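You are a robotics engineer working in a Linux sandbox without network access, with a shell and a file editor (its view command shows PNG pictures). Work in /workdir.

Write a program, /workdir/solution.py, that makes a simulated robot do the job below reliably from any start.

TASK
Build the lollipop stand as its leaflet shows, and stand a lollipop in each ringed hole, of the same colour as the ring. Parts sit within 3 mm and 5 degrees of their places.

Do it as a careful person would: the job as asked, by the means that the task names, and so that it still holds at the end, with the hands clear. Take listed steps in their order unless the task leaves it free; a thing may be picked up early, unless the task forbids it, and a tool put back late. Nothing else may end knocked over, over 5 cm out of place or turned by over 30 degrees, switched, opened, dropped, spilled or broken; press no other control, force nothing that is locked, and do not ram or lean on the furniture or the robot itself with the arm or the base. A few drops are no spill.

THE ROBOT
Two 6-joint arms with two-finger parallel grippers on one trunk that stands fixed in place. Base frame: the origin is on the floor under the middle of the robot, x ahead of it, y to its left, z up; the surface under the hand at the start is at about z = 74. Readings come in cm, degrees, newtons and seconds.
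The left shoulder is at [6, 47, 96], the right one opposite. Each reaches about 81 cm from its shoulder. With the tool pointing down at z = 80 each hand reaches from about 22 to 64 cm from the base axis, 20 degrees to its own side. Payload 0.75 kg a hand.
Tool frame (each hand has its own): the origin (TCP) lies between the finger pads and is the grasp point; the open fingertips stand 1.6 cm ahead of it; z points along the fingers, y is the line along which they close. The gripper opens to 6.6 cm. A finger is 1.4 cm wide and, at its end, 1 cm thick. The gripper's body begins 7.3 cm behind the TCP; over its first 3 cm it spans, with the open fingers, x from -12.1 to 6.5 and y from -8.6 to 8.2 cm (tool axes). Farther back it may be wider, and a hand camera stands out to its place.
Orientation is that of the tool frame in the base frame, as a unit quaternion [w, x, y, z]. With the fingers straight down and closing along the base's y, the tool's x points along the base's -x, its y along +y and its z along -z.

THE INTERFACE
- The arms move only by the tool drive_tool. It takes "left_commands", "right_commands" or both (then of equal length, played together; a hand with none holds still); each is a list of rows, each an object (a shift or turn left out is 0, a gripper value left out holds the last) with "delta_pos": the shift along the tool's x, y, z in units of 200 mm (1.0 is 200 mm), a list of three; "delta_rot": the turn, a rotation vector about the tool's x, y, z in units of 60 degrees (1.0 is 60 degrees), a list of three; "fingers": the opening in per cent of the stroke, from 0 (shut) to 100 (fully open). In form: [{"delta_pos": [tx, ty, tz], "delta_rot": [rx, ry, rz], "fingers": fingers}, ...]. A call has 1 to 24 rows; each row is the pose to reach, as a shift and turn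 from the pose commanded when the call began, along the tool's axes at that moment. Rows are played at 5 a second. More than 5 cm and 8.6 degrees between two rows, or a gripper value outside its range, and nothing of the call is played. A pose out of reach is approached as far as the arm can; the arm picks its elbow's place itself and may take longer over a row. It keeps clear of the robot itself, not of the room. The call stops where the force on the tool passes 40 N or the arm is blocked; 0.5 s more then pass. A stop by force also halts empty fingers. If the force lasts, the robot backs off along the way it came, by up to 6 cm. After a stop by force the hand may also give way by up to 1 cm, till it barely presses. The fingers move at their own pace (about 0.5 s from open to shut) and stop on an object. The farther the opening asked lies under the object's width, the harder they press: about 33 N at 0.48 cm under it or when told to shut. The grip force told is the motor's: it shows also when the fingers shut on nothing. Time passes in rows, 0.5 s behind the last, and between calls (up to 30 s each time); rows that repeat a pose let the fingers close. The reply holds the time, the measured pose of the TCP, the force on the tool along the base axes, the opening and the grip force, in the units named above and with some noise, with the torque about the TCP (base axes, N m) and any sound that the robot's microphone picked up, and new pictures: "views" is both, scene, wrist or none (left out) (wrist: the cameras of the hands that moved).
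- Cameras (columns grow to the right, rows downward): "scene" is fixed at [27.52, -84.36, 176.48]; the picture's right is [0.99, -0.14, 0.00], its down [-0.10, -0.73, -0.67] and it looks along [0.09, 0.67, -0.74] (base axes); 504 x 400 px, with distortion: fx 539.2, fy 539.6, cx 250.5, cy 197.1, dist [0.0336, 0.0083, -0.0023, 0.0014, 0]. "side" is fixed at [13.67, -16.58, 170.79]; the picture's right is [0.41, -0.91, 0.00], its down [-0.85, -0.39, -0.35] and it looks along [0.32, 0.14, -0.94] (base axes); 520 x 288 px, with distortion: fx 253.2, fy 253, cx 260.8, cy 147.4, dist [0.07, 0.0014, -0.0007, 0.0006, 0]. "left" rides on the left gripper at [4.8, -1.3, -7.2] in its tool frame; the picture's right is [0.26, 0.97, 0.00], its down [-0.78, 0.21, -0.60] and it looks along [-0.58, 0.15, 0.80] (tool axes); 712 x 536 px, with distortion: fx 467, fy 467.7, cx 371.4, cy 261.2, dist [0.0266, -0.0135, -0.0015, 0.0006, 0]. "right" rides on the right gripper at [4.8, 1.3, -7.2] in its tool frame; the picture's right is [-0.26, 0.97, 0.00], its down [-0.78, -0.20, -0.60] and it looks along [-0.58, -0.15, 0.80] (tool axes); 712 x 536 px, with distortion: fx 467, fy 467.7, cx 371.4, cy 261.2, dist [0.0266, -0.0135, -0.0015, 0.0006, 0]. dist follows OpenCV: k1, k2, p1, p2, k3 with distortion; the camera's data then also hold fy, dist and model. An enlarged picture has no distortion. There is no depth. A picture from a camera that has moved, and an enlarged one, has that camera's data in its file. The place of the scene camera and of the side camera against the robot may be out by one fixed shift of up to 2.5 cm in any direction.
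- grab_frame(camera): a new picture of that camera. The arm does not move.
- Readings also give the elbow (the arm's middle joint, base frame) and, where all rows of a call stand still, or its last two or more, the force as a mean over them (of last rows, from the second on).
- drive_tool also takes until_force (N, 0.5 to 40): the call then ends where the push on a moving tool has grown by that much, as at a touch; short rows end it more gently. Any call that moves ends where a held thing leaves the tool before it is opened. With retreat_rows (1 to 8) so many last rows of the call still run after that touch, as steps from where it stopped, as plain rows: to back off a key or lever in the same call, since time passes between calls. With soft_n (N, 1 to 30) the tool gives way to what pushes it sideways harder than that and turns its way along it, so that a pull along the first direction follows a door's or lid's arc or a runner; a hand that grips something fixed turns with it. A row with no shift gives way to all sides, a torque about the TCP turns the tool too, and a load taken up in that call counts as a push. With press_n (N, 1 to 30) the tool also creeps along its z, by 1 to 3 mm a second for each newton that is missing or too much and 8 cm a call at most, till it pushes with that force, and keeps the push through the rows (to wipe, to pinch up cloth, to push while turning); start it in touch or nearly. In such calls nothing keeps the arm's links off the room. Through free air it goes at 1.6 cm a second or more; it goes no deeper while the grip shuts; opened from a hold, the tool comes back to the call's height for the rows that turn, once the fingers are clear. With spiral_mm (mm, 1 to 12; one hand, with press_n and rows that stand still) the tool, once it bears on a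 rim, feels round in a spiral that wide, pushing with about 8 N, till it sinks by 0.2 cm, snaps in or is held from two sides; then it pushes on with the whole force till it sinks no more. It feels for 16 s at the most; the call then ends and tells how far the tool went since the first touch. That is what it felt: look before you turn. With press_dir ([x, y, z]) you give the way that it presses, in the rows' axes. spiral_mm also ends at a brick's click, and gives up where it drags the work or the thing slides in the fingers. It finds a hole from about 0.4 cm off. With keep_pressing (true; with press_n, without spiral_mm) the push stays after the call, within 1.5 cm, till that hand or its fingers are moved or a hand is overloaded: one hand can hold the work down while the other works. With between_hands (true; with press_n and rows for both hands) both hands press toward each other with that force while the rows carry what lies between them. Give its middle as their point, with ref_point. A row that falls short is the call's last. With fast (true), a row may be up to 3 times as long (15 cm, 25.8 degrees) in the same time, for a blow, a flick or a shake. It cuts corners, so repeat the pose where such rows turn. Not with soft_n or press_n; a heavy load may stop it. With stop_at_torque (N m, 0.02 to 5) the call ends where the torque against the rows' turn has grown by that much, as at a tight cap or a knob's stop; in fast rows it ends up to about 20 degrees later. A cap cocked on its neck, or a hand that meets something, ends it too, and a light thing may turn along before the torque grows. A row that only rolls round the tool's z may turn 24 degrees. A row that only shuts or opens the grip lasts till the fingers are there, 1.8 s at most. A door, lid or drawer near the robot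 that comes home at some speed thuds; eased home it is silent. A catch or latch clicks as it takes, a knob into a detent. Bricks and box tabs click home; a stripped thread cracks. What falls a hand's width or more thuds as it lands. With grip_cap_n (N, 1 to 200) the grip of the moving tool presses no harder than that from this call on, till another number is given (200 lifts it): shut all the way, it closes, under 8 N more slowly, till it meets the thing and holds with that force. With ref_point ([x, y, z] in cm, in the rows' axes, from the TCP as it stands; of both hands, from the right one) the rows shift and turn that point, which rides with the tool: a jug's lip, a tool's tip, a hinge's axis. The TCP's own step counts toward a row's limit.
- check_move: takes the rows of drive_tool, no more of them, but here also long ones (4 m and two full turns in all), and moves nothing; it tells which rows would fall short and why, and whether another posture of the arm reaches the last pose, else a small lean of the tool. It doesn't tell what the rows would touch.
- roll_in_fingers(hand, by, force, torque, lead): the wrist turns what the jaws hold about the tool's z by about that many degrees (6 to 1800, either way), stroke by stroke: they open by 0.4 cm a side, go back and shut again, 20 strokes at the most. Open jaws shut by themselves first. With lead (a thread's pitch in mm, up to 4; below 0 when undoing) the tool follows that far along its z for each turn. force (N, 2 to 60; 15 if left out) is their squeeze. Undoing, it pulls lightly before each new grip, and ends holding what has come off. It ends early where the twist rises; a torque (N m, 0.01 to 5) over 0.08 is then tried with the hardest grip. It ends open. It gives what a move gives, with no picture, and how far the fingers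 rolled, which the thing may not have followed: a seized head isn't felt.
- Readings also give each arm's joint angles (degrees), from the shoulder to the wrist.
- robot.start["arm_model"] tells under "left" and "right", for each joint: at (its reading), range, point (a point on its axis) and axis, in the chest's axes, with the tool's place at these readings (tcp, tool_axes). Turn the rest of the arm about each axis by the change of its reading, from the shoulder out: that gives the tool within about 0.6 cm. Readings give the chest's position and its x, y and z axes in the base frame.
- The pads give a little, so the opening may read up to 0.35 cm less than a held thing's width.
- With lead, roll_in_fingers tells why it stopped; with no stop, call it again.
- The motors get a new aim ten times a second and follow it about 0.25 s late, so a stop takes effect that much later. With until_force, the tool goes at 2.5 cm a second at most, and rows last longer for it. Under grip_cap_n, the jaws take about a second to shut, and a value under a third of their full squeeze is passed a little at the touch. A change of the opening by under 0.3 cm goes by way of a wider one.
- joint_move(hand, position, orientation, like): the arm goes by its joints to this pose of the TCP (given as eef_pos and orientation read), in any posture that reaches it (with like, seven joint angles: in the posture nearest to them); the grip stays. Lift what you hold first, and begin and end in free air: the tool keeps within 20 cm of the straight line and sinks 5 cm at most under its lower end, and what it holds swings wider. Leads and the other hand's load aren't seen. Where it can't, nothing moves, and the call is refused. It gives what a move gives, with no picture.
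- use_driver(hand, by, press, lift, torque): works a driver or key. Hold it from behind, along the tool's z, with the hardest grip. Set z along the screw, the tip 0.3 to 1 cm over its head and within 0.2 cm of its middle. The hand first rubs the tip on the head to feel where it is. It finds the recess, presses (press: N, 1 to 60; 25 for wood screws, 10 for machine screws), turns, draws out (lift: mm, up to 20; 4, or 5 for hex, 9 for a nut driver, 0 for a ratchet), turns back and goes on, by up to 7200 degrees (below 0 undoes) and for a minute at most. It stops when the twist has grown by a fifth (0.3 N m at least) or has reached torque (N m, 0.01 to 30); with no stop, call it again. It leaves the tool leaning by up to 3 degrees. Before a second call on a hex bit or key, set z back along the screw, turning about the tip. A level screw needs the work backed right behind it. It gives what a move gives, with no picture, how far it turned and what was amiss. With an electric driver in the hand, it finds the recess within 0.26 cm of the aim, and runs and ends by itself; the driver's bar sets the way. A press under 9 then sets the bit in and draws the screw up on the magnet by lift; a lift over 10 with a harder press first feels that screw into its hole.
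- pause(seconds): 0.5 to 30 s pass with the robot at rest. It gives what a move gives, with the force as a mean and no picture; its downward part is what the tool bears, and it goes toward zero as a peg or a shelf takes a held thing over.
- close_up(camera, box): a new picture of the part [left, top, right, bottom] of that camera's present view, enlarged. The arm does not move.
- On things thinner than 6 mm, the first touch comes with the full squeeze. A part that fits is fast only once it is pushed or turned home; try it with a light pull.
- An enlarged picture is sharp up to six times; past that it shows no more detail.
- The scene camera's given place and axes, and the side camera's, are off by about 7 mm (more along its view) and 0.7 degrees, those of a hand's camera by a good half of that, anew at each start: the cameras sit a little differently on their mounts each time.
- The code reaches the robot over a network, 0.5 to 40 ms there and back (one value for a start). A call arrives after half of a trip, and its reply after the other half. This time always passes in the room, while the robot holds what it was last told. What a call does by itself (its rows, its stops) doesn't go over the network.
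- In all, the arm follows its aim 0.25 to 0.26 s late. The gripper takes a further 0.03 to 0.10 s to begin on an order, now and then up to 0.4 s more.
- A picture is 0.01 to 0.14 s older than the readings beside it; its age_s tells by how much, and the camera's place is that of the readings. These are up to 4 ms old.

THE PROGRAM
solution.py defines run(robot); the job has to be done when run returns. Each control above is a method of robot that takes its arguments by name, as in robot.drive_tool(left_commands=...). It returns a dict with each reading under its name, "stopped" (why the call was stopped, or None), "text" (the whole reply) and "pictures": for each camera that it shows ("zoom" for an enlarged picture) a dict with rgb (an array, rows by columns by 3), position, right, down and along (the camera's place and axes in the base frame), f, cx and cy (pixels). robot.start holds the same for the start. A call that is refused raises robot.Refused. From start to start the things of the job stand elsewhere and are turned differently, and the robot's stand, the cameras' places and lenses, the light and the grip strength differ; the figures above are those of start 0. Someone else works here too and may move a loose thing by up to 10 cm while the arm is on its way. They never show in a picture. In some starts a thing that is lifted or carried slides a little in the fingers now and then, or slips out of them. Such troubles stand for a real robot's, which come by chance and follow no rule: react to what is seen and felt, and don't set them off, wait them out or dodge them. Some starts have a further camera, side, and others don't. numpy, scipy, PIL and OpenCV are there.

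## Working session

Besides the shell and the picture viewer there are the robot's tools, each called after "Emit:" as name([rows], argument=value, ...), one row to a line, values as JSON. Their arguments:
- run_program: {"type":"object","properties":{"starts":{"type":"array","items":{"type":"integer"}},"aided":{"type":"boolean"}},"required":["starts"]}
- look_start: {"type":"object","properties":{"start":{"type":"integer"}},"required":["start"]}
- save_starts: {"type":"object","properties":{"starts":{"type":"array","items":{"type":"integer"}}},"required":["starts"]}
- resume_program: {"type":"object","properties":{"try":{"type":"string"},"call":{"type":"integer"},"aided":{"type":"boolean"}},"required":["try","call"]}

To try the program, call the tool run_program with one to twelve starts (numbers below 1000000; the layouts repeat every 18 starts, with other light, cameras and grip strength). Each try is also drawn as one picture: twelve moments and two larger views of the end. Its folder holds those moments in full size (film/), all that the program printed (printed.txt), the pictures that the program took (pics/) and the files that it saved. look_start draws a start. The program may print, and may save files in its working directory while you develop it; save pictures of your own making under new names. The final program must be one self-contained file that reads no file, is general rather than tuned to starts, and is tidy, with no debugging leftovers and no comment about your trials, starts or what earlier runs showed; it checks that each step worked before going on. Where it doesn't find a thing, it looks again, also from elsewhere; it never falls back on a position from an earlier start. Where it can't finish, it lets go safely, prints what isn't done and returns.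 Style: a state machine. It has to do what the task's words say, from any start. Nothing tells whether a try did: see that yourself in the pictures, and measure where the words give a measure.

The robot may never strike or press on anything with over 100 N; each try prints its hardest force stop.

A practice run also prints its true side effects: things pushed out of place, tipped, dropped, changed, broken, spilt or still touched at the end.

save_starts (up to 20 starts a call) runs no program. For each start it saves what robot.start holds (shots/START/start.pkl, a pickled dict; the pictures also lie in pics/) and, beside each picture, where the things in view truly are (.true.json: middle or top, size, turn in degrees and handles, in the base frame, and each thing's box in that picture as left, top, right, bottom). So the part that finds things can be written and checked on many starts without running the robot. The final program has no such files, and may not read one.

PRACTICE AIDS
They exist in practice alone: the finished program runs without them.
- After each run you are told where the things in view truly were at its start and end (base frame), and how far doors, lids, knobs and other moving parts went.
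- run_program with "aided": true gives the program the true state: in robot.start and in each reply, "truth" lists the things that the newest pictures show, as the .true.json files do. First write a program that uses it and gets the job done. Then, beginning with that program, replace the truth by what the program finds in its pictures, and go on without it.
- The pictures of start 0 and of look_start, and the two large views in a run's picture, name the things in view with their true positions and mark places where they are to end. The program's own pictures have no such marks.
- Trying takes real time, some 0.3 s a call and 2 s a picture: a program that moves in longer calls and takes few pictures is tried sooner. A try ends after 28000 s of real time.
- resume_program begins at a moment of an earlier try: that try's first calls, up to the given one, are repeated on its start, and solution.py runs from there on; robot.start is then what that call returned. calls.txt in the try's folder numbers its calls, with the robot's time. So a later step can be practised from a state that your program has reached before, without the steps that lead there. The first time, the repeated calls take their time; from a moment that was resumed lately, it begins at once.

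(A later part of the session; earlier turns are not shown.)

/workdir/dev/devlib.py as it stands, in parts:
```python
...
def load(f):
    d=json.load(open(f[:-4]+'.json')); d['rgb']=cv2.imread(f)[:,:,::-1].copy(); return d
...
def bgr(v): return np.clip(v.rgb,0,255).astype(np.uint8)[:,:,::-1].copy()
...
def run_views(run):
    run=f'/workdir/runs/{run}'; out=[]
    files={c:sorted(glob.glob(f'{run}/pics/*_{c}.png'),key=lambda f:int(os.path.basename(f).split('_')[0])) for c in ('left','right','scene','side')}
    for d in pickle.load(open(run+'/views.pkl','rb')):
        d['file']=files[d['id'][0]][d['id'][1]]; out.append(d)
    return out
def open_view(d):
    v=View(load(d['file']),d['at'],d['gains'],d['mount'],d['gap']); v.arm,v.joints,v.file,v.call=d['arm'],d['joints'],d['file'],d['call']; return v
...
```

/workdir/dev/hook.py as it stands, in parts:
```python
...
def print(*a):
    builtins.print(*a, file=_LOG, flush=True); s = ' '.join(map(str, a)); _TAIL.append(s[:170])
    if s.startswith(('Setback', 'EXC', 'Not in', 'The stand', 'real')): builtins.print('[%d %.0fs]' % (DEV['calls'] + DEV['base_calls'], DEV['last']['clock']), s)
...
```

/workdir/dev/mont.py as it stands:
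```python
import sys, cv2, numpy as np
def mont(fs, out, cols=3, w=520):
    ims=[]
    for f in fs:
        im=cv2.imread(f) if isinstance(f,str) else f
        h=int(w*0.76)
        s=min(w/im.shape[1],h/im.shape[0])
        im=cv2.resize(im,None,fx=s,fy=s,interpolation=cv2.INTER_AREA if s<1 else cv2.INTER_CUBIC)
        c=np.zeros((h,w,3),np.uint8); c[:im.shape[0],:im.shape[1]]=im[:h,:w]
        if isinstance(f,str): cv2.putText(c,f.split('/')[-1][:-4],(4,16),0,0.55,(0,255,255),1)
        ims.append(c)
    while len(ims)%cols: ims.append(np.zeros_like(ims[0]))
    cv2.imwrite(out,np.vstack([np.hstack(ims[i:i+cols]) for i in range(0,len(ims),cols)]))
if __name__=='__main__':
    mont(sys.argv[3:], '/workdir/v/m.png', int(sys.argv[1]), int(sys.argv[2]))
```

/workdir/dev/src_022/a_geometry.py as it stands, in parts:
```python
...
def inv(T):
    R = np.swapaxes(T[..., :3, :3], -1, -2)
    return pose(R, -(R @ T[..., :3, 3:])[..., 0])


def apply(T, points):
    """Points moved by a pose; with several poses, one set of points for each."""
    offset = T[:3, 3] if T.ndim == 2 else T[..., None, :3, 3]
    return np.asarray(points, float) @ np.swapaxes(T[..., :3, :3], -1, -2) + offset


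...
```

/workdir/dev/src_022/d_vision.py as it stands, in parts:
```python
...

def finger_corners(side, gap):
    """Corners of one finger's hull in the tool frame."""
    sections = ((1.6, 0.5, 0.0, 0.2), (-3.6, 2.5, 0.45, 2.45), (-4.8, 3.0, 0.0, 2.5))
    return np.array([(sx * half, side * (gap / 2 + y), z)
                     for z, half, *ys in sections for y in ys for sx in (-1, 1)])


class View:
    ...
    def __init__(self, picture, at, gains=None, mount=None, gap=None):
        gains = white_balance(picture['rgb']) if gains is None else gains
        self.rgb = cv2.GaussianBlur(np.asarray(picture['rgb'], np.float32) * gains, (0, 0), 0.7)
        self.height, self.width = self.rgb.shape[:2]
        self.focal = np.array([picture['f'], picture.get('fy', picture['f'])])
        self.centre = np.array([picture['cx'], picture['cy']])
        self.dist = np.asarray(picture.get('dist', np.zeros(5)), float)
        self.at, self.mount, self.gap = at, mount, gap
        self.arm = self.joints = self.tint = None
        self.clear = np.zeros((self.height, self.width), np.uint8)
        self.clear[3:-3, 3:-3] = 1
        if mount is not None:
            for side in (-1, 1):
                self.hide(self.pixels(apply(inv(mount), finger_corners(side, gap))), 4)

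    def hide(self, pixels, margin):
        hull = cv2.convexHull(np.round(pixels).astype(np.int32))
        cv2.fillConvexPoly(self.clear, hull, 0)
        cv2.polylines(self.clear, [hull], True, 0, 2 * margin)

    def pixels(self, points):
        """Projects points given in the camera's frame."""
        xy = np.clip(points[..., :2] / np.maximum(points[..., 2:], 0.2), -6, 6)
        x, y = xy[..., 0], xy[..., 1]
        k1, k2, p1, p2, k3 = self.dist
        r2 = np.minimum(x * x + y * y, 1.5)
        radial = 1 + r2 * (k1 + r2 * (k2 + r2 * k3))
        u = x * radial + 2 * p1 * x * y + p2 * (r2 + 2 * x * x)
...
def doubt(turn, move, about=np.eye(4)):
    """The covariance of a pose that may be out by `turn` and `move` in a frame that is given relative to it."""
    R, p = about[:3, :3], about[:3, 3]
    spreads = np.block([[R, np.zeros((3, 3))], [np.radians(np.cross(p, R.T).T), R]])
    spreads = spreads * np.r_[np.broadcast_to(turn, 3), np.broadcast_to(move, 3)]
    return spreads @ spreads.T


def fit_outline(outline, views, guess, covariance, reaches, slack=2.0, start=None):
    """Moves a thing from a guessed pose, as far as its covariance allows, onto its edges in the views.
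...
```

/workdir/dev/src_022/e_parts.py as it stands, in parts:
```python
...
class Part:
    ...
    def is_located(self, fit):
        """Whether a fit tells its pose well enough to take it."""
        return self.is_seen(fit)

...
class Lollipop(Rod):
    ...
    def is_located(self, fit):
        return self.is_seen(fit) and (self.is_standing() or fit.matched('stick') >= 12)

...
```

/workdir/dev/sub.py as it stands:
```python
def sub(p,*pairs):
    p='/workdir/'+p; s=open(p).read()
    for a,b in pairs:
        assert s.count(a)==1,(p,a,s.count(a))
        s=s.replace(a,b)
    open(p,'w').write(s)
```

View /workdir/v/m.png

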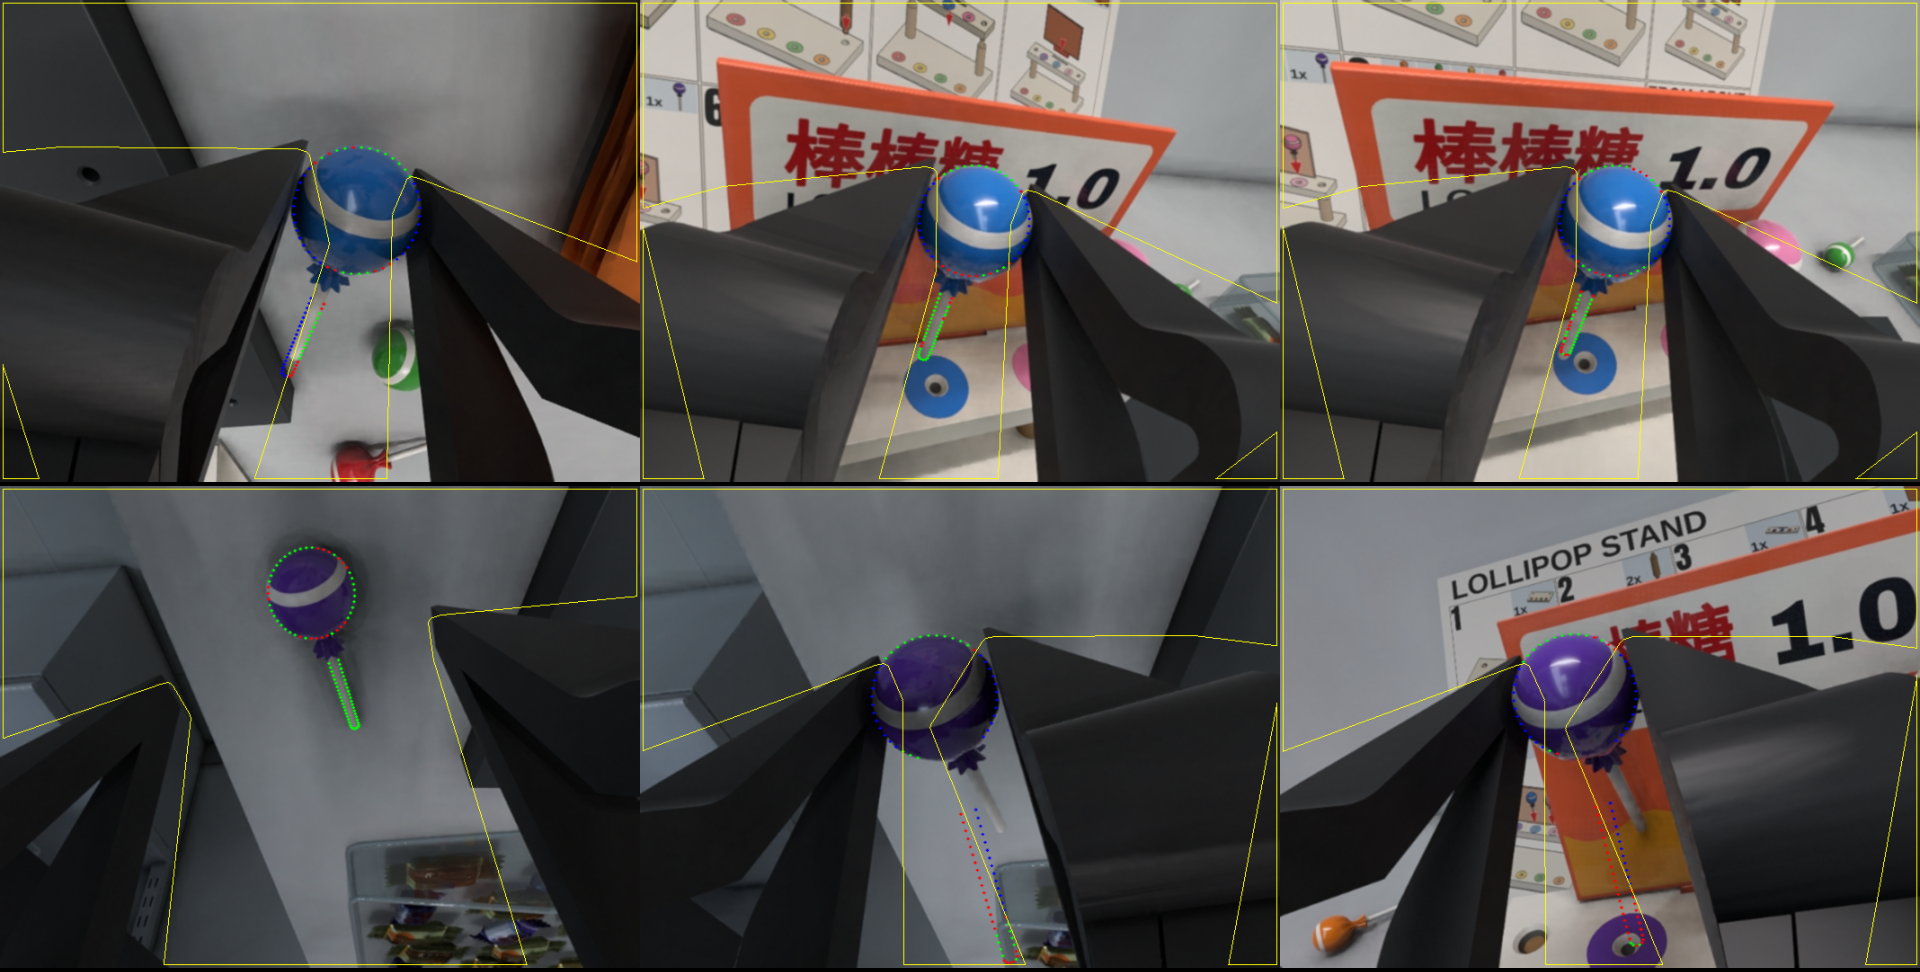

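```bash
cd /workdir/dev; python3 - <<'E'
from sub import sub
sub('src/d_vision.py',('''def finger_corners(side, gap):
    """Corners of one finger's hull in the tool frame."""
    sections = ((1.6, 0.5, 0.0, 0.2), (-3.6, 2.5, 0.45, 2.45), (-4.8, 3.0, 0.0, 2.5))
    return np.array([(sx * half, side * (gap / 2 + y), z)
                     for z, half, *ys in sections for y in ys for sx in (-1, 1)])
''','''def finger_corners(side, gap):
    """Corners of one finger's hull in the tool frame."""
    sections = ((1.6, 0.5, 0.15, 0.3), (-3.6, 2.5, 0.5, 2.5), (-4.8, 3.0, 0.5, 2.5))
    return np.array([(sx * half, side * (gap / 2 + y), z)
                     for z, half, *ys in sections for y in ys for sx in (-1, 1)])
'''),('''            for side in (-1, 1):
                self.hide(self.pixels(apply(inv(mount), finger_corners(side, gap))), 4)

    def hide(self, pixels, margin):
        hull = cv2.convexHull(np.round(pixels).astype(np.int32))
        cv2.fillConvexPoly(self.clear, hull, 0)
        cv2.polylines(self.clear, [hull], True, 0, 2 * margin)
''','''            for side in (-1, 1):
                self.hide_finger(apply(inv(mount), finger_corners(side, gap)))

    def hide_finger(self, corners):
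        """Hides a finger: where it is expected, and what is as dark as it where it may reach."""
        def covered(points):
            hull = cv2.convexHull(np.round(self.pixels(points)).astype(np.int32))
            return cv2.fillConvexPoly(np.zeros_like(self.clear), hull, 1) > 0

        sure, level = covered(corners), self.rgb.max(-1)
        if sure.any():
            near = covered((corners[:, None] + 0.4 * np.r_[np.eye(3), -np.eye(3)]).reshape(-1, 3))
            finger = sure | near & (level < 1.5 * np.median(level[sure]) + 8)
            self.clear[cv2.dilate(finger.astype(np.uint8), np.ones((5, 5))) > 0] = 0
'''))
E
grep -n "\.hide(" ../src/*.py
cat > t59.py <<'E'
from devlib import *
import random
random.seed(int(sys.argv[1])); ims=[]
def ov(v):
    im=np.clip(bgr(v)*1.4,0,255).astype(np.uint8); cv2.drawContours(im,cv2.findContours(v.clear,cv2.RETR_LIST,cv2.CHAIN_APPROX_NONE)[0],-1,(0,255,255),1); return im
for r in ('022_start56','022_start88','022_start73','022_start80'):
    V=[d for d in run_views(r) if d['mount'] is not None]
    for lo,hi in ((6,7),(2.4,2.8),(2.4,2.8),(0,2)):
        c=[d for d in V if lo<d['gap']<hi]
        ims.append(ov(open_view(random.choice(c))))
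mont(ims,'/workdir/v/m.png',4,480)
E
rm -f ../v/m.png; python3 t59.py 1
```

```text
(no output)
```

View /workdir/v/m.png

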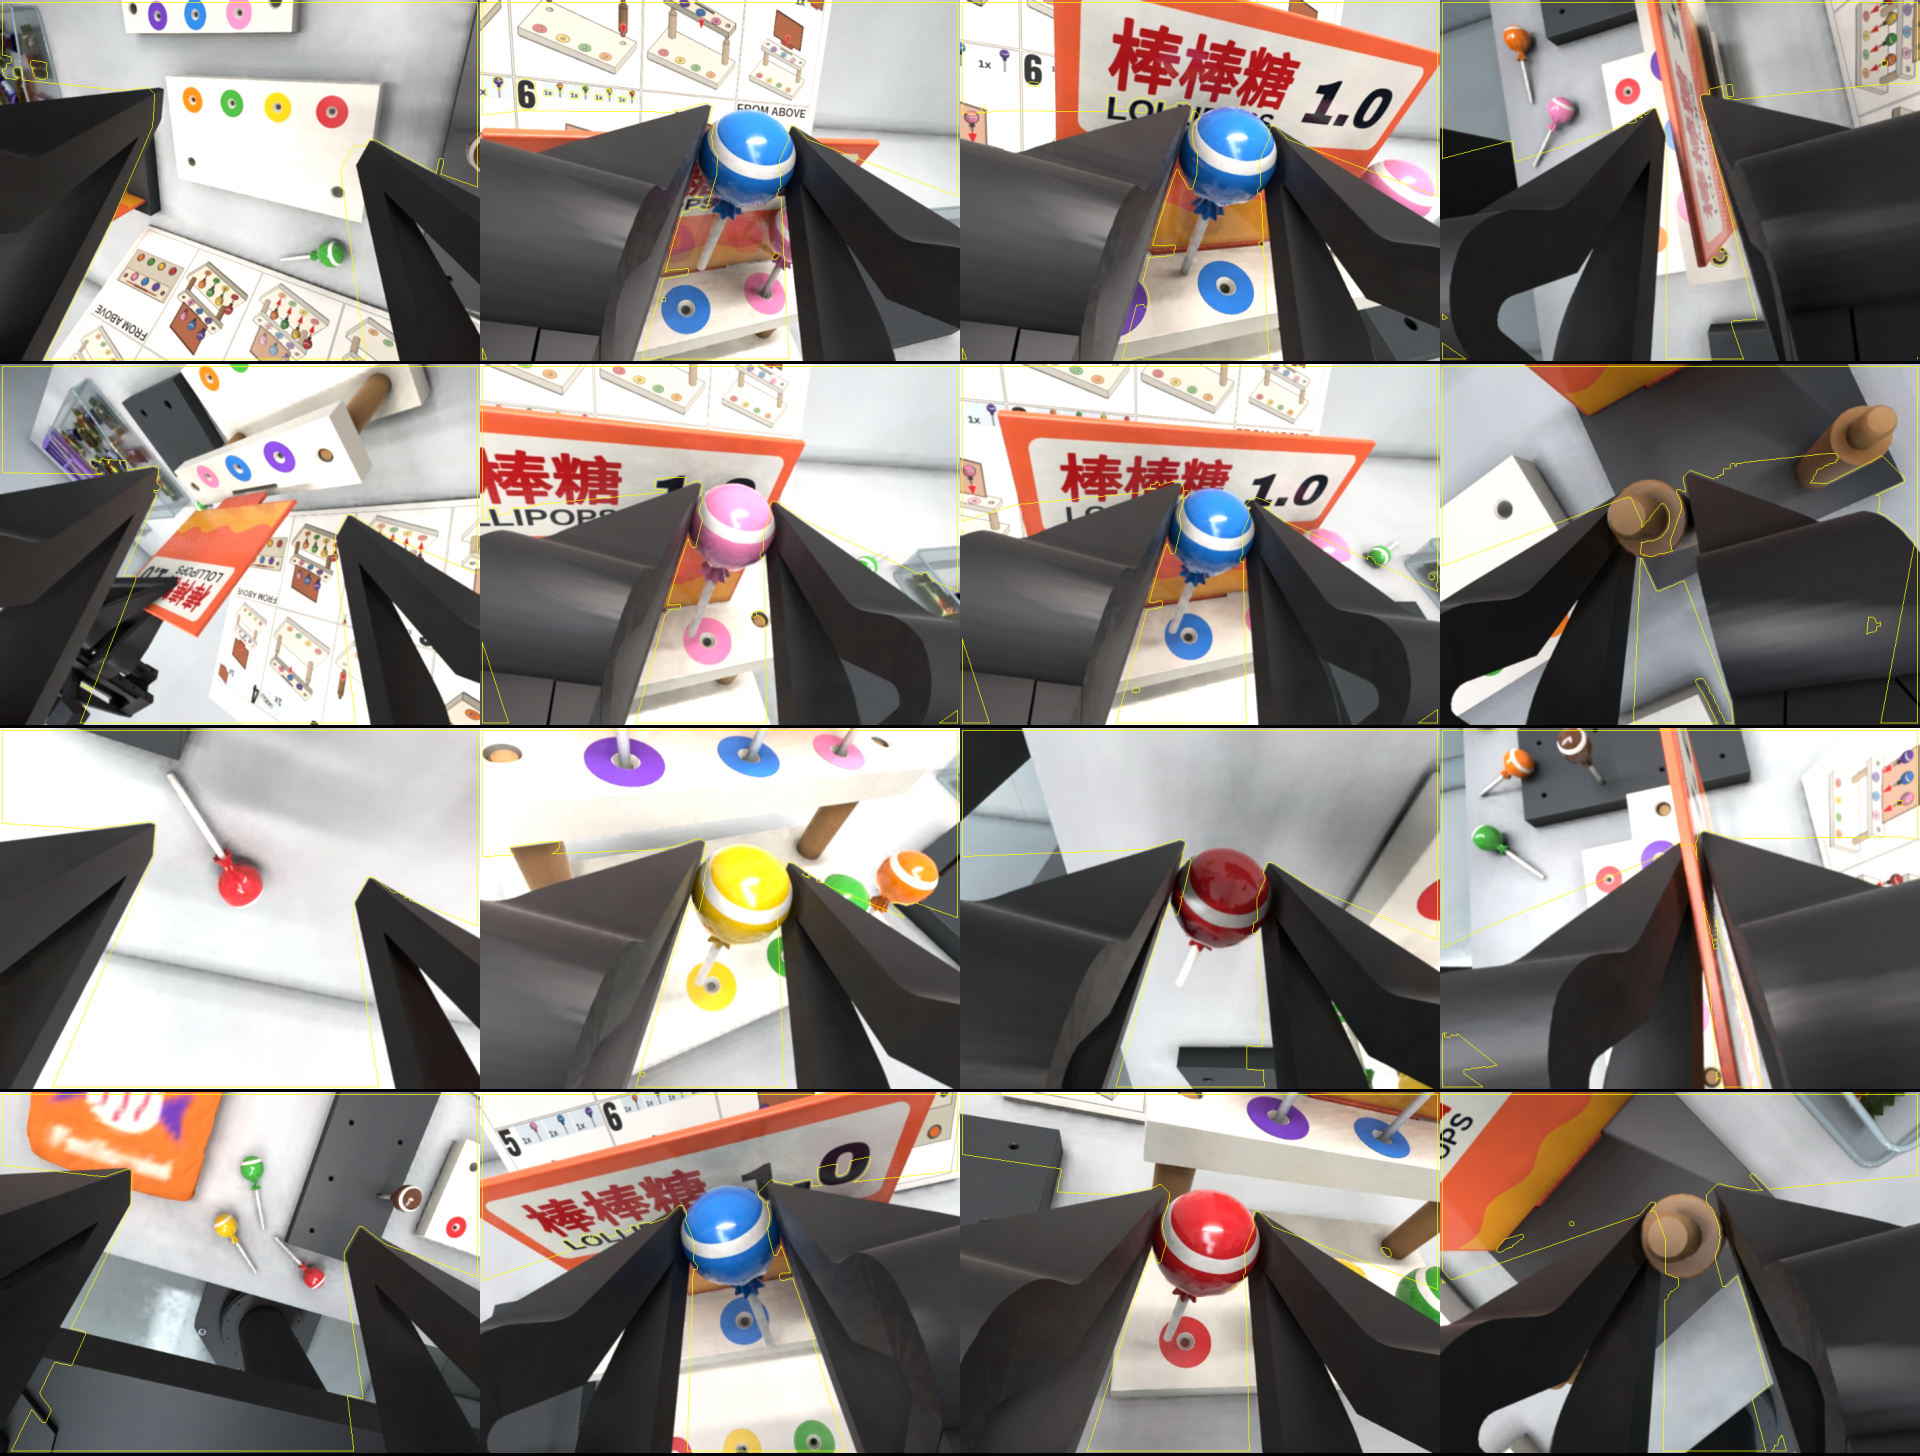

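```bash
cd /workdir/dev; python3 - <<'E'
from sub import sub
sub('src/d_vision.py',('''            for side in (-1, 1):
                self.hide_finger(apply(inv(mount), finger_corners(side, gap)))

    def hide_finger(self, corners):
        """Hides a finger: where it is expected, and what is as dark as it where it may reach."""
        def covered(points):
            hull = cv2.convexHull(np.round(self.pixels(points)).astype(np.int32))
            return cv2.fillConvexPoly(np.zeros_like(self.clear), hull, 1) > 0

        sure, level = covered(corners), self.rgb.max(-1)
        if sure.any():
            near = covered((corners[:, None] + 0.4 * np.r_[np.eye(3), -np.eye(3)]).reshape(-1, 3))
            finger = sure | near & (level < 1.5 * np.median(level[sure]) + 8)
            self.clear[cv2.dilate(finger.astype(np.uint8), np.ones((5, 5))) > 0] = 0
''','''            self.hide_fingers([apply(inv(mount), finger_corners(side, gap)) for side in (-1, 1)])

    def hide_fingers(self, hulls):
        """Hides the fingers: where they are expected, and what is as dark and grey as they are nearby."""
        def covered(shifts):
            mask = np.zeros_like(self.clear)
            for corners in hulls:
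                pixels = self.pixels(corners[:, None] + shifts).reshape(-1, 2)
                cv2.fillConvexPoly(mask, cv2.convexHull(np.round(pixels).astype(np.int32)), 1)
            return mask > 0

        sure, near = covered(np.zeros(3)), covered(0.4 * np.r_[np.eye(3), -np.eye(3)])
        channels = cv2.split(self.rgb)
        most, least = np.max(channels, 0), np.min(channels, 0)
        alike = (most < 1.5 * np.median(most[sure]) + 8) & (least > 0.65 * most - 6)
        self.clear[cv2.dilate(np.uint8(sure | near & alike), np.ones((5, 5))) > 0] = 0
'''))
E
cat ../src/e_parts.py
```

```text
# ---------------------------------------------------------------- the parts

TABLE = 74.0
RING_RADIUS = 1.35
PAD = 0.65  # how far the middle of the finger pads lies ahead of the tool's origin
SPINS = pose(rz(np.arange(0, 360, 10)))


def rod_edges(name, cue, eye, radius, low, high, count, ends):
    """The silhouette of a rod along z: its two sides and the named ends."""
    axes = rz(heading(eye))
    spread = math.degrees(math.acos(min(radius / max(norm(eye[:2]), 1e-6), 1)))
    edges, count = [], math.ceil(count * min(1.3 * norm(unit(eye)[:2]), 1))
    for side in (-1, 1):
        outward = axes @ rz(side * spread)[:, 0]
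        edges.append(line_edge(name, cue, radius * outward + low * UP, radius * outward + high * UP, outward, count))
    for z, sense in ((low, -1), (high, 1)):
        if z in ends:
            span = (spread, 360 - spread) if (eye[2] - z) * sense > 0 else (-spread, spread)
            edges.append(arc_edge(ends[z], cue, z * UP, radius, round(4 + 12 * radius), axes, span))
            edges[-1].outward = edges[-1].outward + sense * UP
    return edges


def passes_rod(eye, points, radius, low, high):
    """Whether the lines of sight to the points go through a rod along z."""
    rays = points - eye
    limits = np.sort((np.array([low, high]) - eye[2]) / (rays[:, 2:] + 1e-9), 1)
    nearest = -rays[:, :2] @ eye[:2] / (np.sum(rays[:, :2] ** 2, 1) + 1e-9)
    return norm(eye[:2] + rays[:, :2] * np.clip(nearest, *limits.T)[:, None]) < radius


def pitch(direction):
    """How far a direction in the tool frame is turned from the fingers toward the side that the camera looks at."""
    return np.degrees(np.arctan2(-direction[..., 0], direction[..., 2]))


@dataclass
class Hold:
    """A way to hold a part."""
    points: list  # where the pads may take it
    width: float
    opening: float
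    cost: float = 0.0
    skew: float = 3.5  # how far the closing line may be from square
    depth: float = PAD  # how far ahead of the tool's origin the point lies
    banks: tuple = (0,)  # how the closing line may slope
    for_seat: bool = True

    @property
    def release(self):
        return self.width + 1.1

    def is_filled(self, gap):
        return max(self.width - 0.6, 0.08) < gap < self.width + 0.4


class Part:
    """A thing on the table: where it is, how it looks, the room that it takes and how it is held.

    `turns` leave it the same, and `resting` is how it lies on a level. It goes into its seat by `depth`,
    of which it may slide the last `drop` by itself. With `telling` outline points in view, it should be seen.
    """
    blocks, holds, turns, depth, drop, resting, telling = (), (), np.eye(4)[None], 0.0, 0.0, None, 100
    pushes = ((1, 0), (2, 1.5), (5, 2))  # downward and wiggling forces with which it is coaxed home

    def __init__(self, name):
        self.name, self.pose = name, None

    def skew(self, closing):
        """How far a closing line, given in the part's frame, is from square to its faces."""
        return 90 - np.abs(90 - angle_between(closing, (1, 0, 0)))

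    def grips(self, at, hold):
        """Its poses in the tool frame for all the ways to take it by a hold."""
        level_axis = at[:3, np.argmin(np.abs(at[2, :2]))]
        azimuth, lean, bank = grid(heading(level_axis) + np.arange(0, 360, 10), np.arange(-72, 73, 4), hold.banks)
        R = np.swapaxes(tool_axes(azimuth, lean, 180) @ rx(bank), 1, 2) @ at[:3, :3]
        R = R[self.skew(R[:, 1]) < hold.skew]
        return np.concatenate([pose(R, hold.depth * UP - R @ point) for point in np.array(hold.points)])

    def settled(self, helds, hold):
        """Its poses in the tool frame once the fingers have shut on it."""
        return helds

    def refit(self, views, guess, covariance, hinge):
        """Fits the part near a guess; it may have swung about the z axis of a hinge."""
        swings = range(-18, 19, 6)
        fits = [fit_outline(self.outline, views, guess, covariance, (16, 10, 6, 4, 3), start=start)
                for start in hinge @ pose(rz(swings)) @ inv(hinge) @ guess]
        return fits[np.argmax([fit.matched() - 0.15 * abs(swing) for fit, swing in zip(fits, swings)])]

    def is_located(self, fit):
        """Whether a fit tells its pose well enough to take it."""
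        return self.is_seen(fit)

    def solids(self, at=None):
        return [block(self.pose if at is None else at, *sizes) for sizes in self.blocks]

    def spheres(self):
        """Spheres (x, y, z, radius) that stand for the part while it is carried."""
        rows = []
        for *spans, radius in self.blocks:
            size = max(radius, 0.7)
            inset = size - radius
            steps = [np.linspace(a + inset, b - inset, math.ceil((b - a) / 2.5) + 1) if b - a > 2 * inset
                     else [(a + b) / 2] for a, b in spans]
            rows += [(*point, size) for point in itertools.product(*steps)]
        return np.array(rows)


class Board(Part):
    """A drilled board; its frame lies in the middle of the top, x toward the back, y to the left."""
    size, rings, holes = (), {}, ()

    def __init__(self, name):
        super().__init__(name)
        x, y = self.size[0] / 2, self.size[1] / 2
        self.blocks = (((-x, x), (-y, y), (-self.size[2], 0), 0.0),)
        self.edges = [arc_edge(colour, colour, np.r_[xy, 0], RING_RADIUS, 36) for colour, xy in self.rings.items()]
        for s in (-1, 1):
            self.edges.append(line_edge('rim', 'light', (s * x, -y, 0), (s * x, y, 0), (s, 0, 0), 40))
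            self.edges.append(line_edge('rim', 'light', (-x, s * y, 0), (x, s * y, 0), (0, s, 0), round(4 * x)))

    def outline(self, eye):
        return self.edges

    def landmarks(self):
        return apply(self.pose, np.vstack([edge.points[::12] for edge in self.edges]))

    def is_seen(self, fit):
        return (fit.matched(*self.rings) > 40 and fit.share(*self.rings) > 0.5
                and fit.matched('rim') > 20 and fit.share('rim') > 0.4)


class Base(Board):
    size = (12.0, 22.0, 2.6)
    rings = {'orange': (-3.7, -7.5), 'green': (-3.7, -2.5), 'yellow': (-3.7, 2.5), 'red': (-3.7, 7.5)}
    holes = ((3.5, 8.6), (3.5, -8.6))


class Shelf(Board):
    size = (4.8, 20.4, 1.8)
    rings = {'pink': (-0.8, -5.0), 'blue': (-0.8, 0.0), 'purple': (-0.8, 5.0)}
    holes = ((0.0, 8.6), (0.0, -8.6))
    slot = (1.5, 0.0)
    depth, resting = 1.5, shift(z=1.8)
    holds = [Hold([(0, y, -0.55) for y in (0, -2.5, 2.5, -5, 5)], 4.8, opening, cost)
             for opening, cost in ((6.4, 0), (5.5, 1.5))]

    def grip_cost(self, held):
        return (norm(held[:, :3, 3] - PAD * UP) / 3.5) ** 2 + (pitch(-held[:, :3, 2]) / 50) ** 2


class Rod(Part):
    """A part that is round about its z axis."""
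    turns, telling = SPINS, 50

    def skew(self, closing):
        return np.abs(90 - angle_between(closing, UP))


class Post(Rod):
    """A rod with a pin at each end; its frame lies in its middle, z along it."""
    radius, half, pin_radius, pin = 1.0, 3.5, 0.5, 1.5
    blocks = (((0, 0), (0, 0), (-2.8, 2.8), 1.05), ((0, 0), (0, 0), (-4.6, 4.6), 0.5))
    depth, resting, turns = 1.5, pose(ry(90), UP), np.concatenate([SPINS, SPINS @ pose(rx(180))])
    holds = [Hold([(0, 0, 2.0), (0, 0, -2.0)], 2.0, opening, cost) for opening, cost in ((3.7, 0), (2.7, 1.5))]

    def grip_cost(self, held):
        return ((pitch(held[:, :3, 3] - PAD * UP) - 20) / 70) ** 2

    def outline(self, eye):
        end = self.half + self.pin - 0.05
        body = rod_edges('body', 'wood', eye, self.radius, -self.half, self.half, 24,
                         {-self.half: 'shoulder', self.half: 'shoulder'})
        pins = rod_edges('pin', 'wood', eye, self.pin_radius, self.half, end, 6, {end: 'pin'})
        pins += rod_edges('pin', 'wood', eye, self.pin_radius, -end, -self.half, 6, {-end: 'pin'})
        return ([edge.without(passes_rod(eye, edge.points, self.pin_radius + 0.1, -end, end)) for edge in body]
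                + [edge.without(passes_rod(eye, edge.points, self.radius + 0.1, -self.half, self.half))
                   for edge in pins])

    def is_seen(self, fit):
        return fit.matched() > 20 and fit.share() > 0.45


class Sign(Part):
    """A printed panel with a tab below; its frame lies in the middle of the panel's lower edge, x toward the back."""
    half_width, height, half_tab, tab, half_thickness = 7.0, 10.6, 3.0, 1.7, 0.15
    blocks = (((0, 0), (-6.9, 6.9), (0.1, 10.5), 0.15), ((0, 0), (-2.9, 2.9), (-1.6, 0), 0.15))
    depth, holds = 1.45, [Hold([(0, y, 8.6) for y in (0, -2.5, 2.5, -5, 5)], 0.3, 4.5)]

    def grip_cost(self, held):
        return ((pitch(-held[:, :3, 2]) - 20) / 70) ** 2 + (apply(inv(held), [PAD * UP])[:, 0, 1] / 4) ** 2

    def outline(self, eye):
        w, h, t, d = self.half_width, self.height, self.half_tab, -self.tab
        lines = [('top', (-w, h), (w, h), (0, 1), 40), ('tab', (-t, d), (t, d), (0, -1), 18)]
        for s in (-1, 1):
            lines += [('side', (s * w, 0), (s * w, h), (s, 0), 30), ('foot', (s * t, 0), (s * w, 0), (0, -1), 12),
                      ('tab', (s * t, d), (s * t, 0), (s, 0), 5)]
        edges = []
        for name, a, b, outward, count in lines:
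            facing = (eye[1:] - a) @ outward > 0
            x = self.half_thickness * np.sign(eye[0]) * (-1 if facing else 1)
            edges.append(line_edge(name, 'print', (x, *a), (x, *b), (x, *outward), count))
        return edges

    def is_seen(self, fit):
        return fit.matched() > 40 and fit.share('top', 'side', 'foot') > 0.4


class Lollipop(Rod):
    """Its frame lies in the middle of the head, z pointing away from the stick."""
    radius, stick_radius, neck, length = 1.36, 0.19, 2.6, 7.5
    blocks = (((0, 0), (0, 0), (0, 0), 1.35), ((0, 0), (0, 0), (-7.3, -2), 0.25))
    depth, drop, resting, pushes = 1.45, 0.3, pose(ry(-81.2), 1.35 * UP), ((0, 0), (0, 1))
    holds = [Hold([(0, 0, 0)], 2.64, 4.3, 0, 42), Hold([(0, 0, 0)], 2.64, 3.3, 1.5, 42),
             Hold([(0, 0, 0)], 2.64, 3.3, 2.5, 50, 0.9, (0, -12, 12), False),
             Hold([(0, 0, z) for z in (-3.3, -4.4, -5.5)], 0.38, 1.4, 2.5, 4, 1.1, (0, -8, 8, -16, 16), False),
             Hold([(0, 0, z) for z in (-3.8, -5.2)], 0.38, 2.6, 4, 46, 1.1, (0, -10, 10), False)]
    straddle = Hold([], 2.64, 3.0)

    def __init__(self, colour):
        super().__init__(colour + ' lollipop')
        self.colour = colour

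    def grip_cost(self, held):
        """The hand's own camera has to see the tip, between the fingers and past the head."""
        angle, skew = pitch(-held[:, :3, 2]), np.abs(held[:, 1, 2])
        return np.where((angle > 58) & (angle < 100) & (skew < 0.2), ((angle - 74) / 16) ** 2 + (skew / 0.15) ** 2, np.inf)

    def settled(self, helds, hold):
        """Pads that shut on the stick turn it square."""
        if hold.width > 1:
            return helds
        along = unit(helds[..., :3, 2] * [1, 0, 1])
        across = np.broadcast_to((0, 1, 0), along.shape)
        point = inv(helds)[..., 2, :] @ (0, 0, hold.depth, 1)
        R = np.stack([np.cross(across, along), across, along], -1)
        return pose(R, hold.depth * UP - along * point[..., None])

    def rolled(self, way):
        """Its pose after its head is pushed along the table; the tip trails."""
        stick = -self.length * self.pose[:3, 2]
        return pose(rz(heading(stick - way) - heading(stick)) @ self.pose[:3, :3], self.pose[:3, 3] + way)

    def head_outline(self, eye):
        share = min(self.radius ** 2 / (eye @ eye), 0.9)
        return [arc_edge('head', self.colour, eye * share, self.radius * math.sqrt(1 - share), 48,
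                         turn_onto(UP, unit(eye)))]

    def outline(self, eye):
        head = self.head_outline(eye)[0]
        stick = rod_edges('stick', 'plain', eye, self.stick_radius, -self.length, -self.neck - 0.2, 20,
                          {-self.length: 'tip'})
        return [head.without(head.points[:, 2] < -0.8 * self.radius),
                *(edge.without(self.is_covered(eye, edge.points)) for edge in stick)]

    def is_covered(self, eye, points):
        """Whether the head or the wrapper's neck lies on the lines of sight to the points."""
        behind_head = norm(np.cross(unit(points - eye), eye)) < self.radius + 0.05
        return behind_head | passes_rod(eye, points, 0.5, -self.neck, -1)

    def stick_evidence(self, views, head, directions, margin):
        """How well the pictures show a coloured neck, and a stick, that go from the head in each direction."""
        steps = np.r_[1.8, 2.2, np.linspace(3.0, 7.0, 9), [self.length] * 3]
        beyond = np.r_[np.zeros(12), margin, 2 * margin]
        weights = np.array([[1, 1] + [0] * 12, [0, 0] + [1] * 9 + [2, -2, -1]]).T
        total, count = np.array([0.5, 0]), np.array([1, 3])
        for view in views:
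            eye = view.at[:3, 3]
            points = head + directions[:, None] * steps[:, None]
            across = unit(np.cross(directions, head - eye))[:, None]
            points += np.cross(unit(points - eye), across) * beyond[:, None]
            (middle, seen), *sides = (view.colours_at(points + k * margin * across) for k in (0, -1, 1))
            evidence = np.clip(np.minimum(*(stands_out(middle, side, 'plain') for side, _ in sides)), 0, 1)
            evidence[:, :2] = likeness(*hue_saturation(middle[:, :2]), self.colour)
            seen &= norm(np.cross(unit(points - eye), head - eye)) > self.radius + 0.1
            total = total + (evidence * seen) @ weights
            count = count + seen @ np.maximum(weights, 0)
        return (total / count).T

    def refit(self, views, guess, covariance, hinge):
        asides = np.stack(grid((0, -1.3, 1.3), (0, -1.3, 1.3), [0]), -1) @ views[0].at[:3, :3].T
        fits = (fit_outline(self.head_outline, views, guess, covariance, (28, 16, 9, 5, 3), start=start)
                for start in pose(p=asides) @ guess)
        fit = max(fits, key=Fit.matched)
        if self.is_standing():
            return fit
        head, stick = fit.pose[:3, 3], -guess[:3, 2]
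        across = unit(np.cross(hinge[:3, 2], stick))
        swing, sway = grid(np.arange(-36, 36.1, 0.75), np.arange(-8, 8.1, 0.5))
        directions = (rz(swing) @ ry(sway))[..., 0] @ np.array([stick, across, np.cross(stick, across)])
        scores = self.stick_evidence(views, head, directions, 0.33)[1] - (swing / 120) ** 2 - (sway / 25) ** 2
        guess = pose(turn_onto(stick, directions[np.argmax(scores)]) @ guess[:3, :3], head)
        return fit_outline(self.outline, views, guess, doubt((2, 2, 0.01), 0.04), (5, 4, 3))

    def is_seen(self, fit):
        return fit.matched('head') > 12 and max(fit.share('head'), fit.share('stick')) > 0.45

    def is_located(self, fit):
        return self.is_seen(fit) and (self.is_standing() or fit.matched('stick') >= 12)

    def is_standing(self):
        return self.pose is not None and self.pose[2, 2] > 0.9
```

```bash
cd /workdir/dev; python3 - <<'E'
from sub import sub
sub('src/e_parts.py',('''        return fit_outline(self.outline, views, guess, doubt((2, 2, 0.01), 0.04), (5, 4, 3))
''','''        whole = fit_outline(self.outline, views, guess, doubt((2, 2, 0.01), 0.04), (5, 4, 3))
        return whole if self.is_located(whole) else fit
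'''))
E
cd ..; ls start0/pics shots/0/pics runs/022_start73 | head -40; python3 -c "
import json
d=json.load(open('shots/0/pics/000_scene.true.json'))
print(d.keys())
for k,v in d.items():
    if k!='things': print(k,v)
for t in d['things']: print({k:v for k,v in t.items() if k!='box'})
" | cut -c1-260; cat runs/022_start73/printed.txt | tail -5
```

```text
runs/022_start73:
calls.txt
film
film.png
fits.pkl
log.pkl
log.txt
pics
printed.txt
solution.py
states.pkl
views.pkl

shots/0/pics:
000_left.json
000_left.png
000_left.true.json
000_right.json
000_right.png
000_right.true.json
000_scene.json
000_scene.png
000_scene.true.json
000_side.json
000_side.png
000_side.true.json

start0/pics:
000_left.json
000_left.png
000_right.json
000_right.png
000_scene.json
000_scene.png
000_side.json
000_side.png
dict_keys(['time_s', 'things'])
time_s 0.0
{'name': 'stand post', 'centre': [49.1, -21.3, 79.5], 'size': [2.0, 2.0, 10.0], 'yaw': -83.0, 'tilt': 0, 'foot_top_z': [74.5, 84.5]}
{'name': 'stand post', 'centre': [49.9, -28.3, 79.5], 'size': [2.0, 2.0, 10.0], 'yaw': -83.0, 'tilt': 0, 'foot_top_z': [74.5, 84.5]}
{'name': 'stand shelf', 'centre': [37.3, -27.2, 74.9], 'size': [20.4, 4.8, 1.8], 'yaw': -76.0, 'tilt': 0, 'foot_top_z': [74.0, 75.8]}
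{'name': 'lollipop sign', 'centre': [58.7, -23.7, 80.7], 'size': [14.0, 0.3, 12.3], 'yaw': -83.0, 'tilt': 2, 'foot_top_z': [74.6, 86.9]}
{'name': 'purple lollipop', 'centre': [50.0, 28.0, 74.9], 'size': [2.7, 2.6, 8.8], 'yaw': -96.0, 'tilt': 81, 'foot_top_z': [72.9, 76.8]}
{'name': 'blue lollipop', 'centre': [36.4, 24.6, 74.9], 'size': [2.7, 2.6, 8.8], 'yaw': -91.0, 'tilt': 81, 'foot_top_z': [72.9, 76.8]}
{'name': 'pink lollipop', 'centre': [66.7, 29.2, 74.9], 'size': [2.7, 2.6, 8.8], 'yaw': -139.0, 'tilt': 81, 'foot_top_z': [72.9, 76.8]}
{'name': 'red lollipop', 'centre': [37.8, 27.6, 74.9], 'size': [2.7, 2.6, 8.8], 'yaw': 121.0, 'tilt': 81, 'foot_top_z': [72.9, 76.8]}
{'name': 'yellow lollipop', 'centre': [66.1, 21.8, 74.9], 'size': [2.7, 2.6, 8.8], 'yaw': -108.0, 'tilt': 81, 'foot_top_z': [72.9, 76.8]}
{'name': 'green lollipop', 'centre': [54.9, 34.6, 74.9], 'size': [2.7, 2.6, 8.8], 'yaw': -76.0, 'tilt': 81, 'foot_top_z': [72.5, 77.2]}
{'name': 'orange lollipop', 'centre': [31.9, 11.4, 74.9], 'size': [2.7, 2.6, 8.8], 'yaw': 176.0, 'tilt': 81, 'foot_top_z': [72.9, 76.8]}
{'name': 'brown lollipop', 'centre': [43.4, 14.7, 78.8], 'size': [2.7, 2.6, 8.8], 'yaw': -129.0, 'tilt': 2, 'foot_top_z': [74.3, 83.3]}
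{'name': 'lollipop holder', 'centre': [46.8, 18.0, 75.0], 'size': [11.2, 24.0, 2.0], 'yaw': -90.0, 'tilt': 0, 'foot_top_z': [74.0, 76.0]}
{'name': 'stand base', 'centre': [46.8, -3.5, 75.3], 'size': [22.0, 12.0, 2.6], 'yaw': -90.0, 'tilt': 0, 'foot_top_z': [74.0, 76.6]}
{'name': 'folded orange t-shirt', 'centre': [47.0, 44.5, 77.1], 'size': [18.9, 22.9, 2.1], 'yaw': -89.0, 'tilt': 0, 'foot_top_z': [75.8, 78.3]}
{'name': 'folded orange t-shirt', 'centre': [47.3, 44.9, 75.0], 'size': [18.9, 22.9, 2.1], 'yaw': -91.0, 'tilt': 0, 'foot_top_z': [73.8, 76.2]}
[303 748s] The stand is built and filled.
filled 11
[303 748s] real 840 s, cpu 102 s
```

View /workdir/start0/pics/000_scene.png

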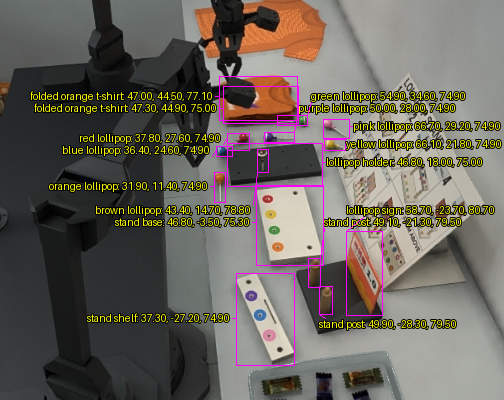

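```bash
cd /workdir; cat dev/resume.py; cat dev/fix1.py; cat dev/build.sh; grep -n "^\[" runs/022_start73/log.txt | grep -E "approach|check|release" | head -40 | tr '\n' ';' | cut -c1-1800
```

```text
"""usage: resume.py RUN:CALL[:state] ... [extra dev files]: builds solution.py so that it goes on from those moments"""
import sys,pickle,base64,subprocess,glob
extra=[a for a in sys.argv[1:] if a.endswith('.py')]; L=[]
for a in sys.argv[1:]:
    if a in extra: continue
    run,call,*name=a.split(':'); call=int(call)
    S=[s for s in pickle.load(open(f'/workdir/runs/{run}/states.pkl','rb')) if s[0]==call and (not name or name[0]==s[1])][0]
    L.append((call,base64.b64encode(S[2]))); print('resumes at',run,S[:2])
open('/workdir/dev/_resume.py','w').write(f'''
def dev_run(robot):
    def miss(item):
        job = item[1][0]
        return sum(norm(a.nominal.tool(a.read)[:3, 3] - robot.start[a.name + '_eef_pos']) for a in job.arms)
    DEV['base_calls'], (job, name) = min([(c, _thaw(base64.b64decode(d), robot)) for c, d in {L!r}], key=miss)
    for a in job.arms:
        a.lens = View(robot.grab_frame(camera=a.name)['pictures'][a.name], np.eye(4), a.gains, a.camera, FULL_GAP)
    if 'dev_fix' in globals(): dev_fix(job)
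    job.work(getattr(job, name))
''')
subprocess.run(['/workdir/dev/build.sh','dev/_resume.py',*extra])

def dev_fix(job):
    pass
DEV['stop'] = lambda job, name: name == 'choose' and sum(bool(s.part) for s in job.bench.seats) >= 8
#!/bin/sh
# usage: build.sh [final | extra files]
cd /workdir
if [ "$1" = final ]; then cat src/*.py > solution.py; else cat src/*.py dev/hook.py "$@" > solution.py; fi
python3 -m py_compile solution.py
8:[36 100s] approach ('purple lollipop', 'right', 6.9, array([ 59.3 , -30.24]), 'h0');15:[46 154s] release ;17:[48 157s] approach ('yellow lollipop', 'left', 7.2, array([29.75, 32.48]), 'h0');24:[58 184s] release ;26:[60 186s] approach ('post', 'right', 1.7, 'seat', 'h0');47:[80 242s] release ;48:[82 246s] check ;54:[83 246s] approach ('post', 'right', 0.6, 'seat', 'h0');86:[112 314s] release ;87:[114 318s] check ;93:[115 318s] approach ('shelf', 'left', 1.4, 'seat', 'h0');115:[135 370s] release ;116:[137 374s] check ;122:[138 374s] approach ('sign', 'right', 1.2, 'seat', 'h0');143:[155 418s] release ;144:[157 421s] check ;150:[158 421s] approach ('pink lollipop', 'left', 0.6, 'seat', 'h0');170:[174 456s] release ;171:[176 459s] check ;176:[176 459s] approach ('blue lollipop', 'left', 0.6, 'seat', 'h0');197:[192 496s] release ;198:[194 499s] check ;203:[194 499s] approach ('purple lollipop', 'right', 1.0, 'seat', 'h0');222:[213 542s] release ;223:[215 545s] check ;228:[215 545s] approach ('orange lollipop', 'left', 1.2, 'seat', 'h0');245:[231 582s] release ;246:[233 585s] check ;251:[233 585s] approach ('green lollipop', 'left', 1.0, 'seat', 'h0');269:[248 616s] release ;270:[250 619s] check ;275:[250 619s] approach ('yellow lollipop', 'left', 0.6, 'seat', 'h0');295:[266 658s] release ;296:[268 661s] check ;301:[268 661s] approach ('red lollipop',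 'left', 6.4, array([34.59,  9.95]), 'h0');308:[277 687s] release ;310:[279 690s] approach ('red lollipop', 'left', 0.6, 'seat', 'h0');327:[293 720s] release ;328:[295 723s] check ;
```

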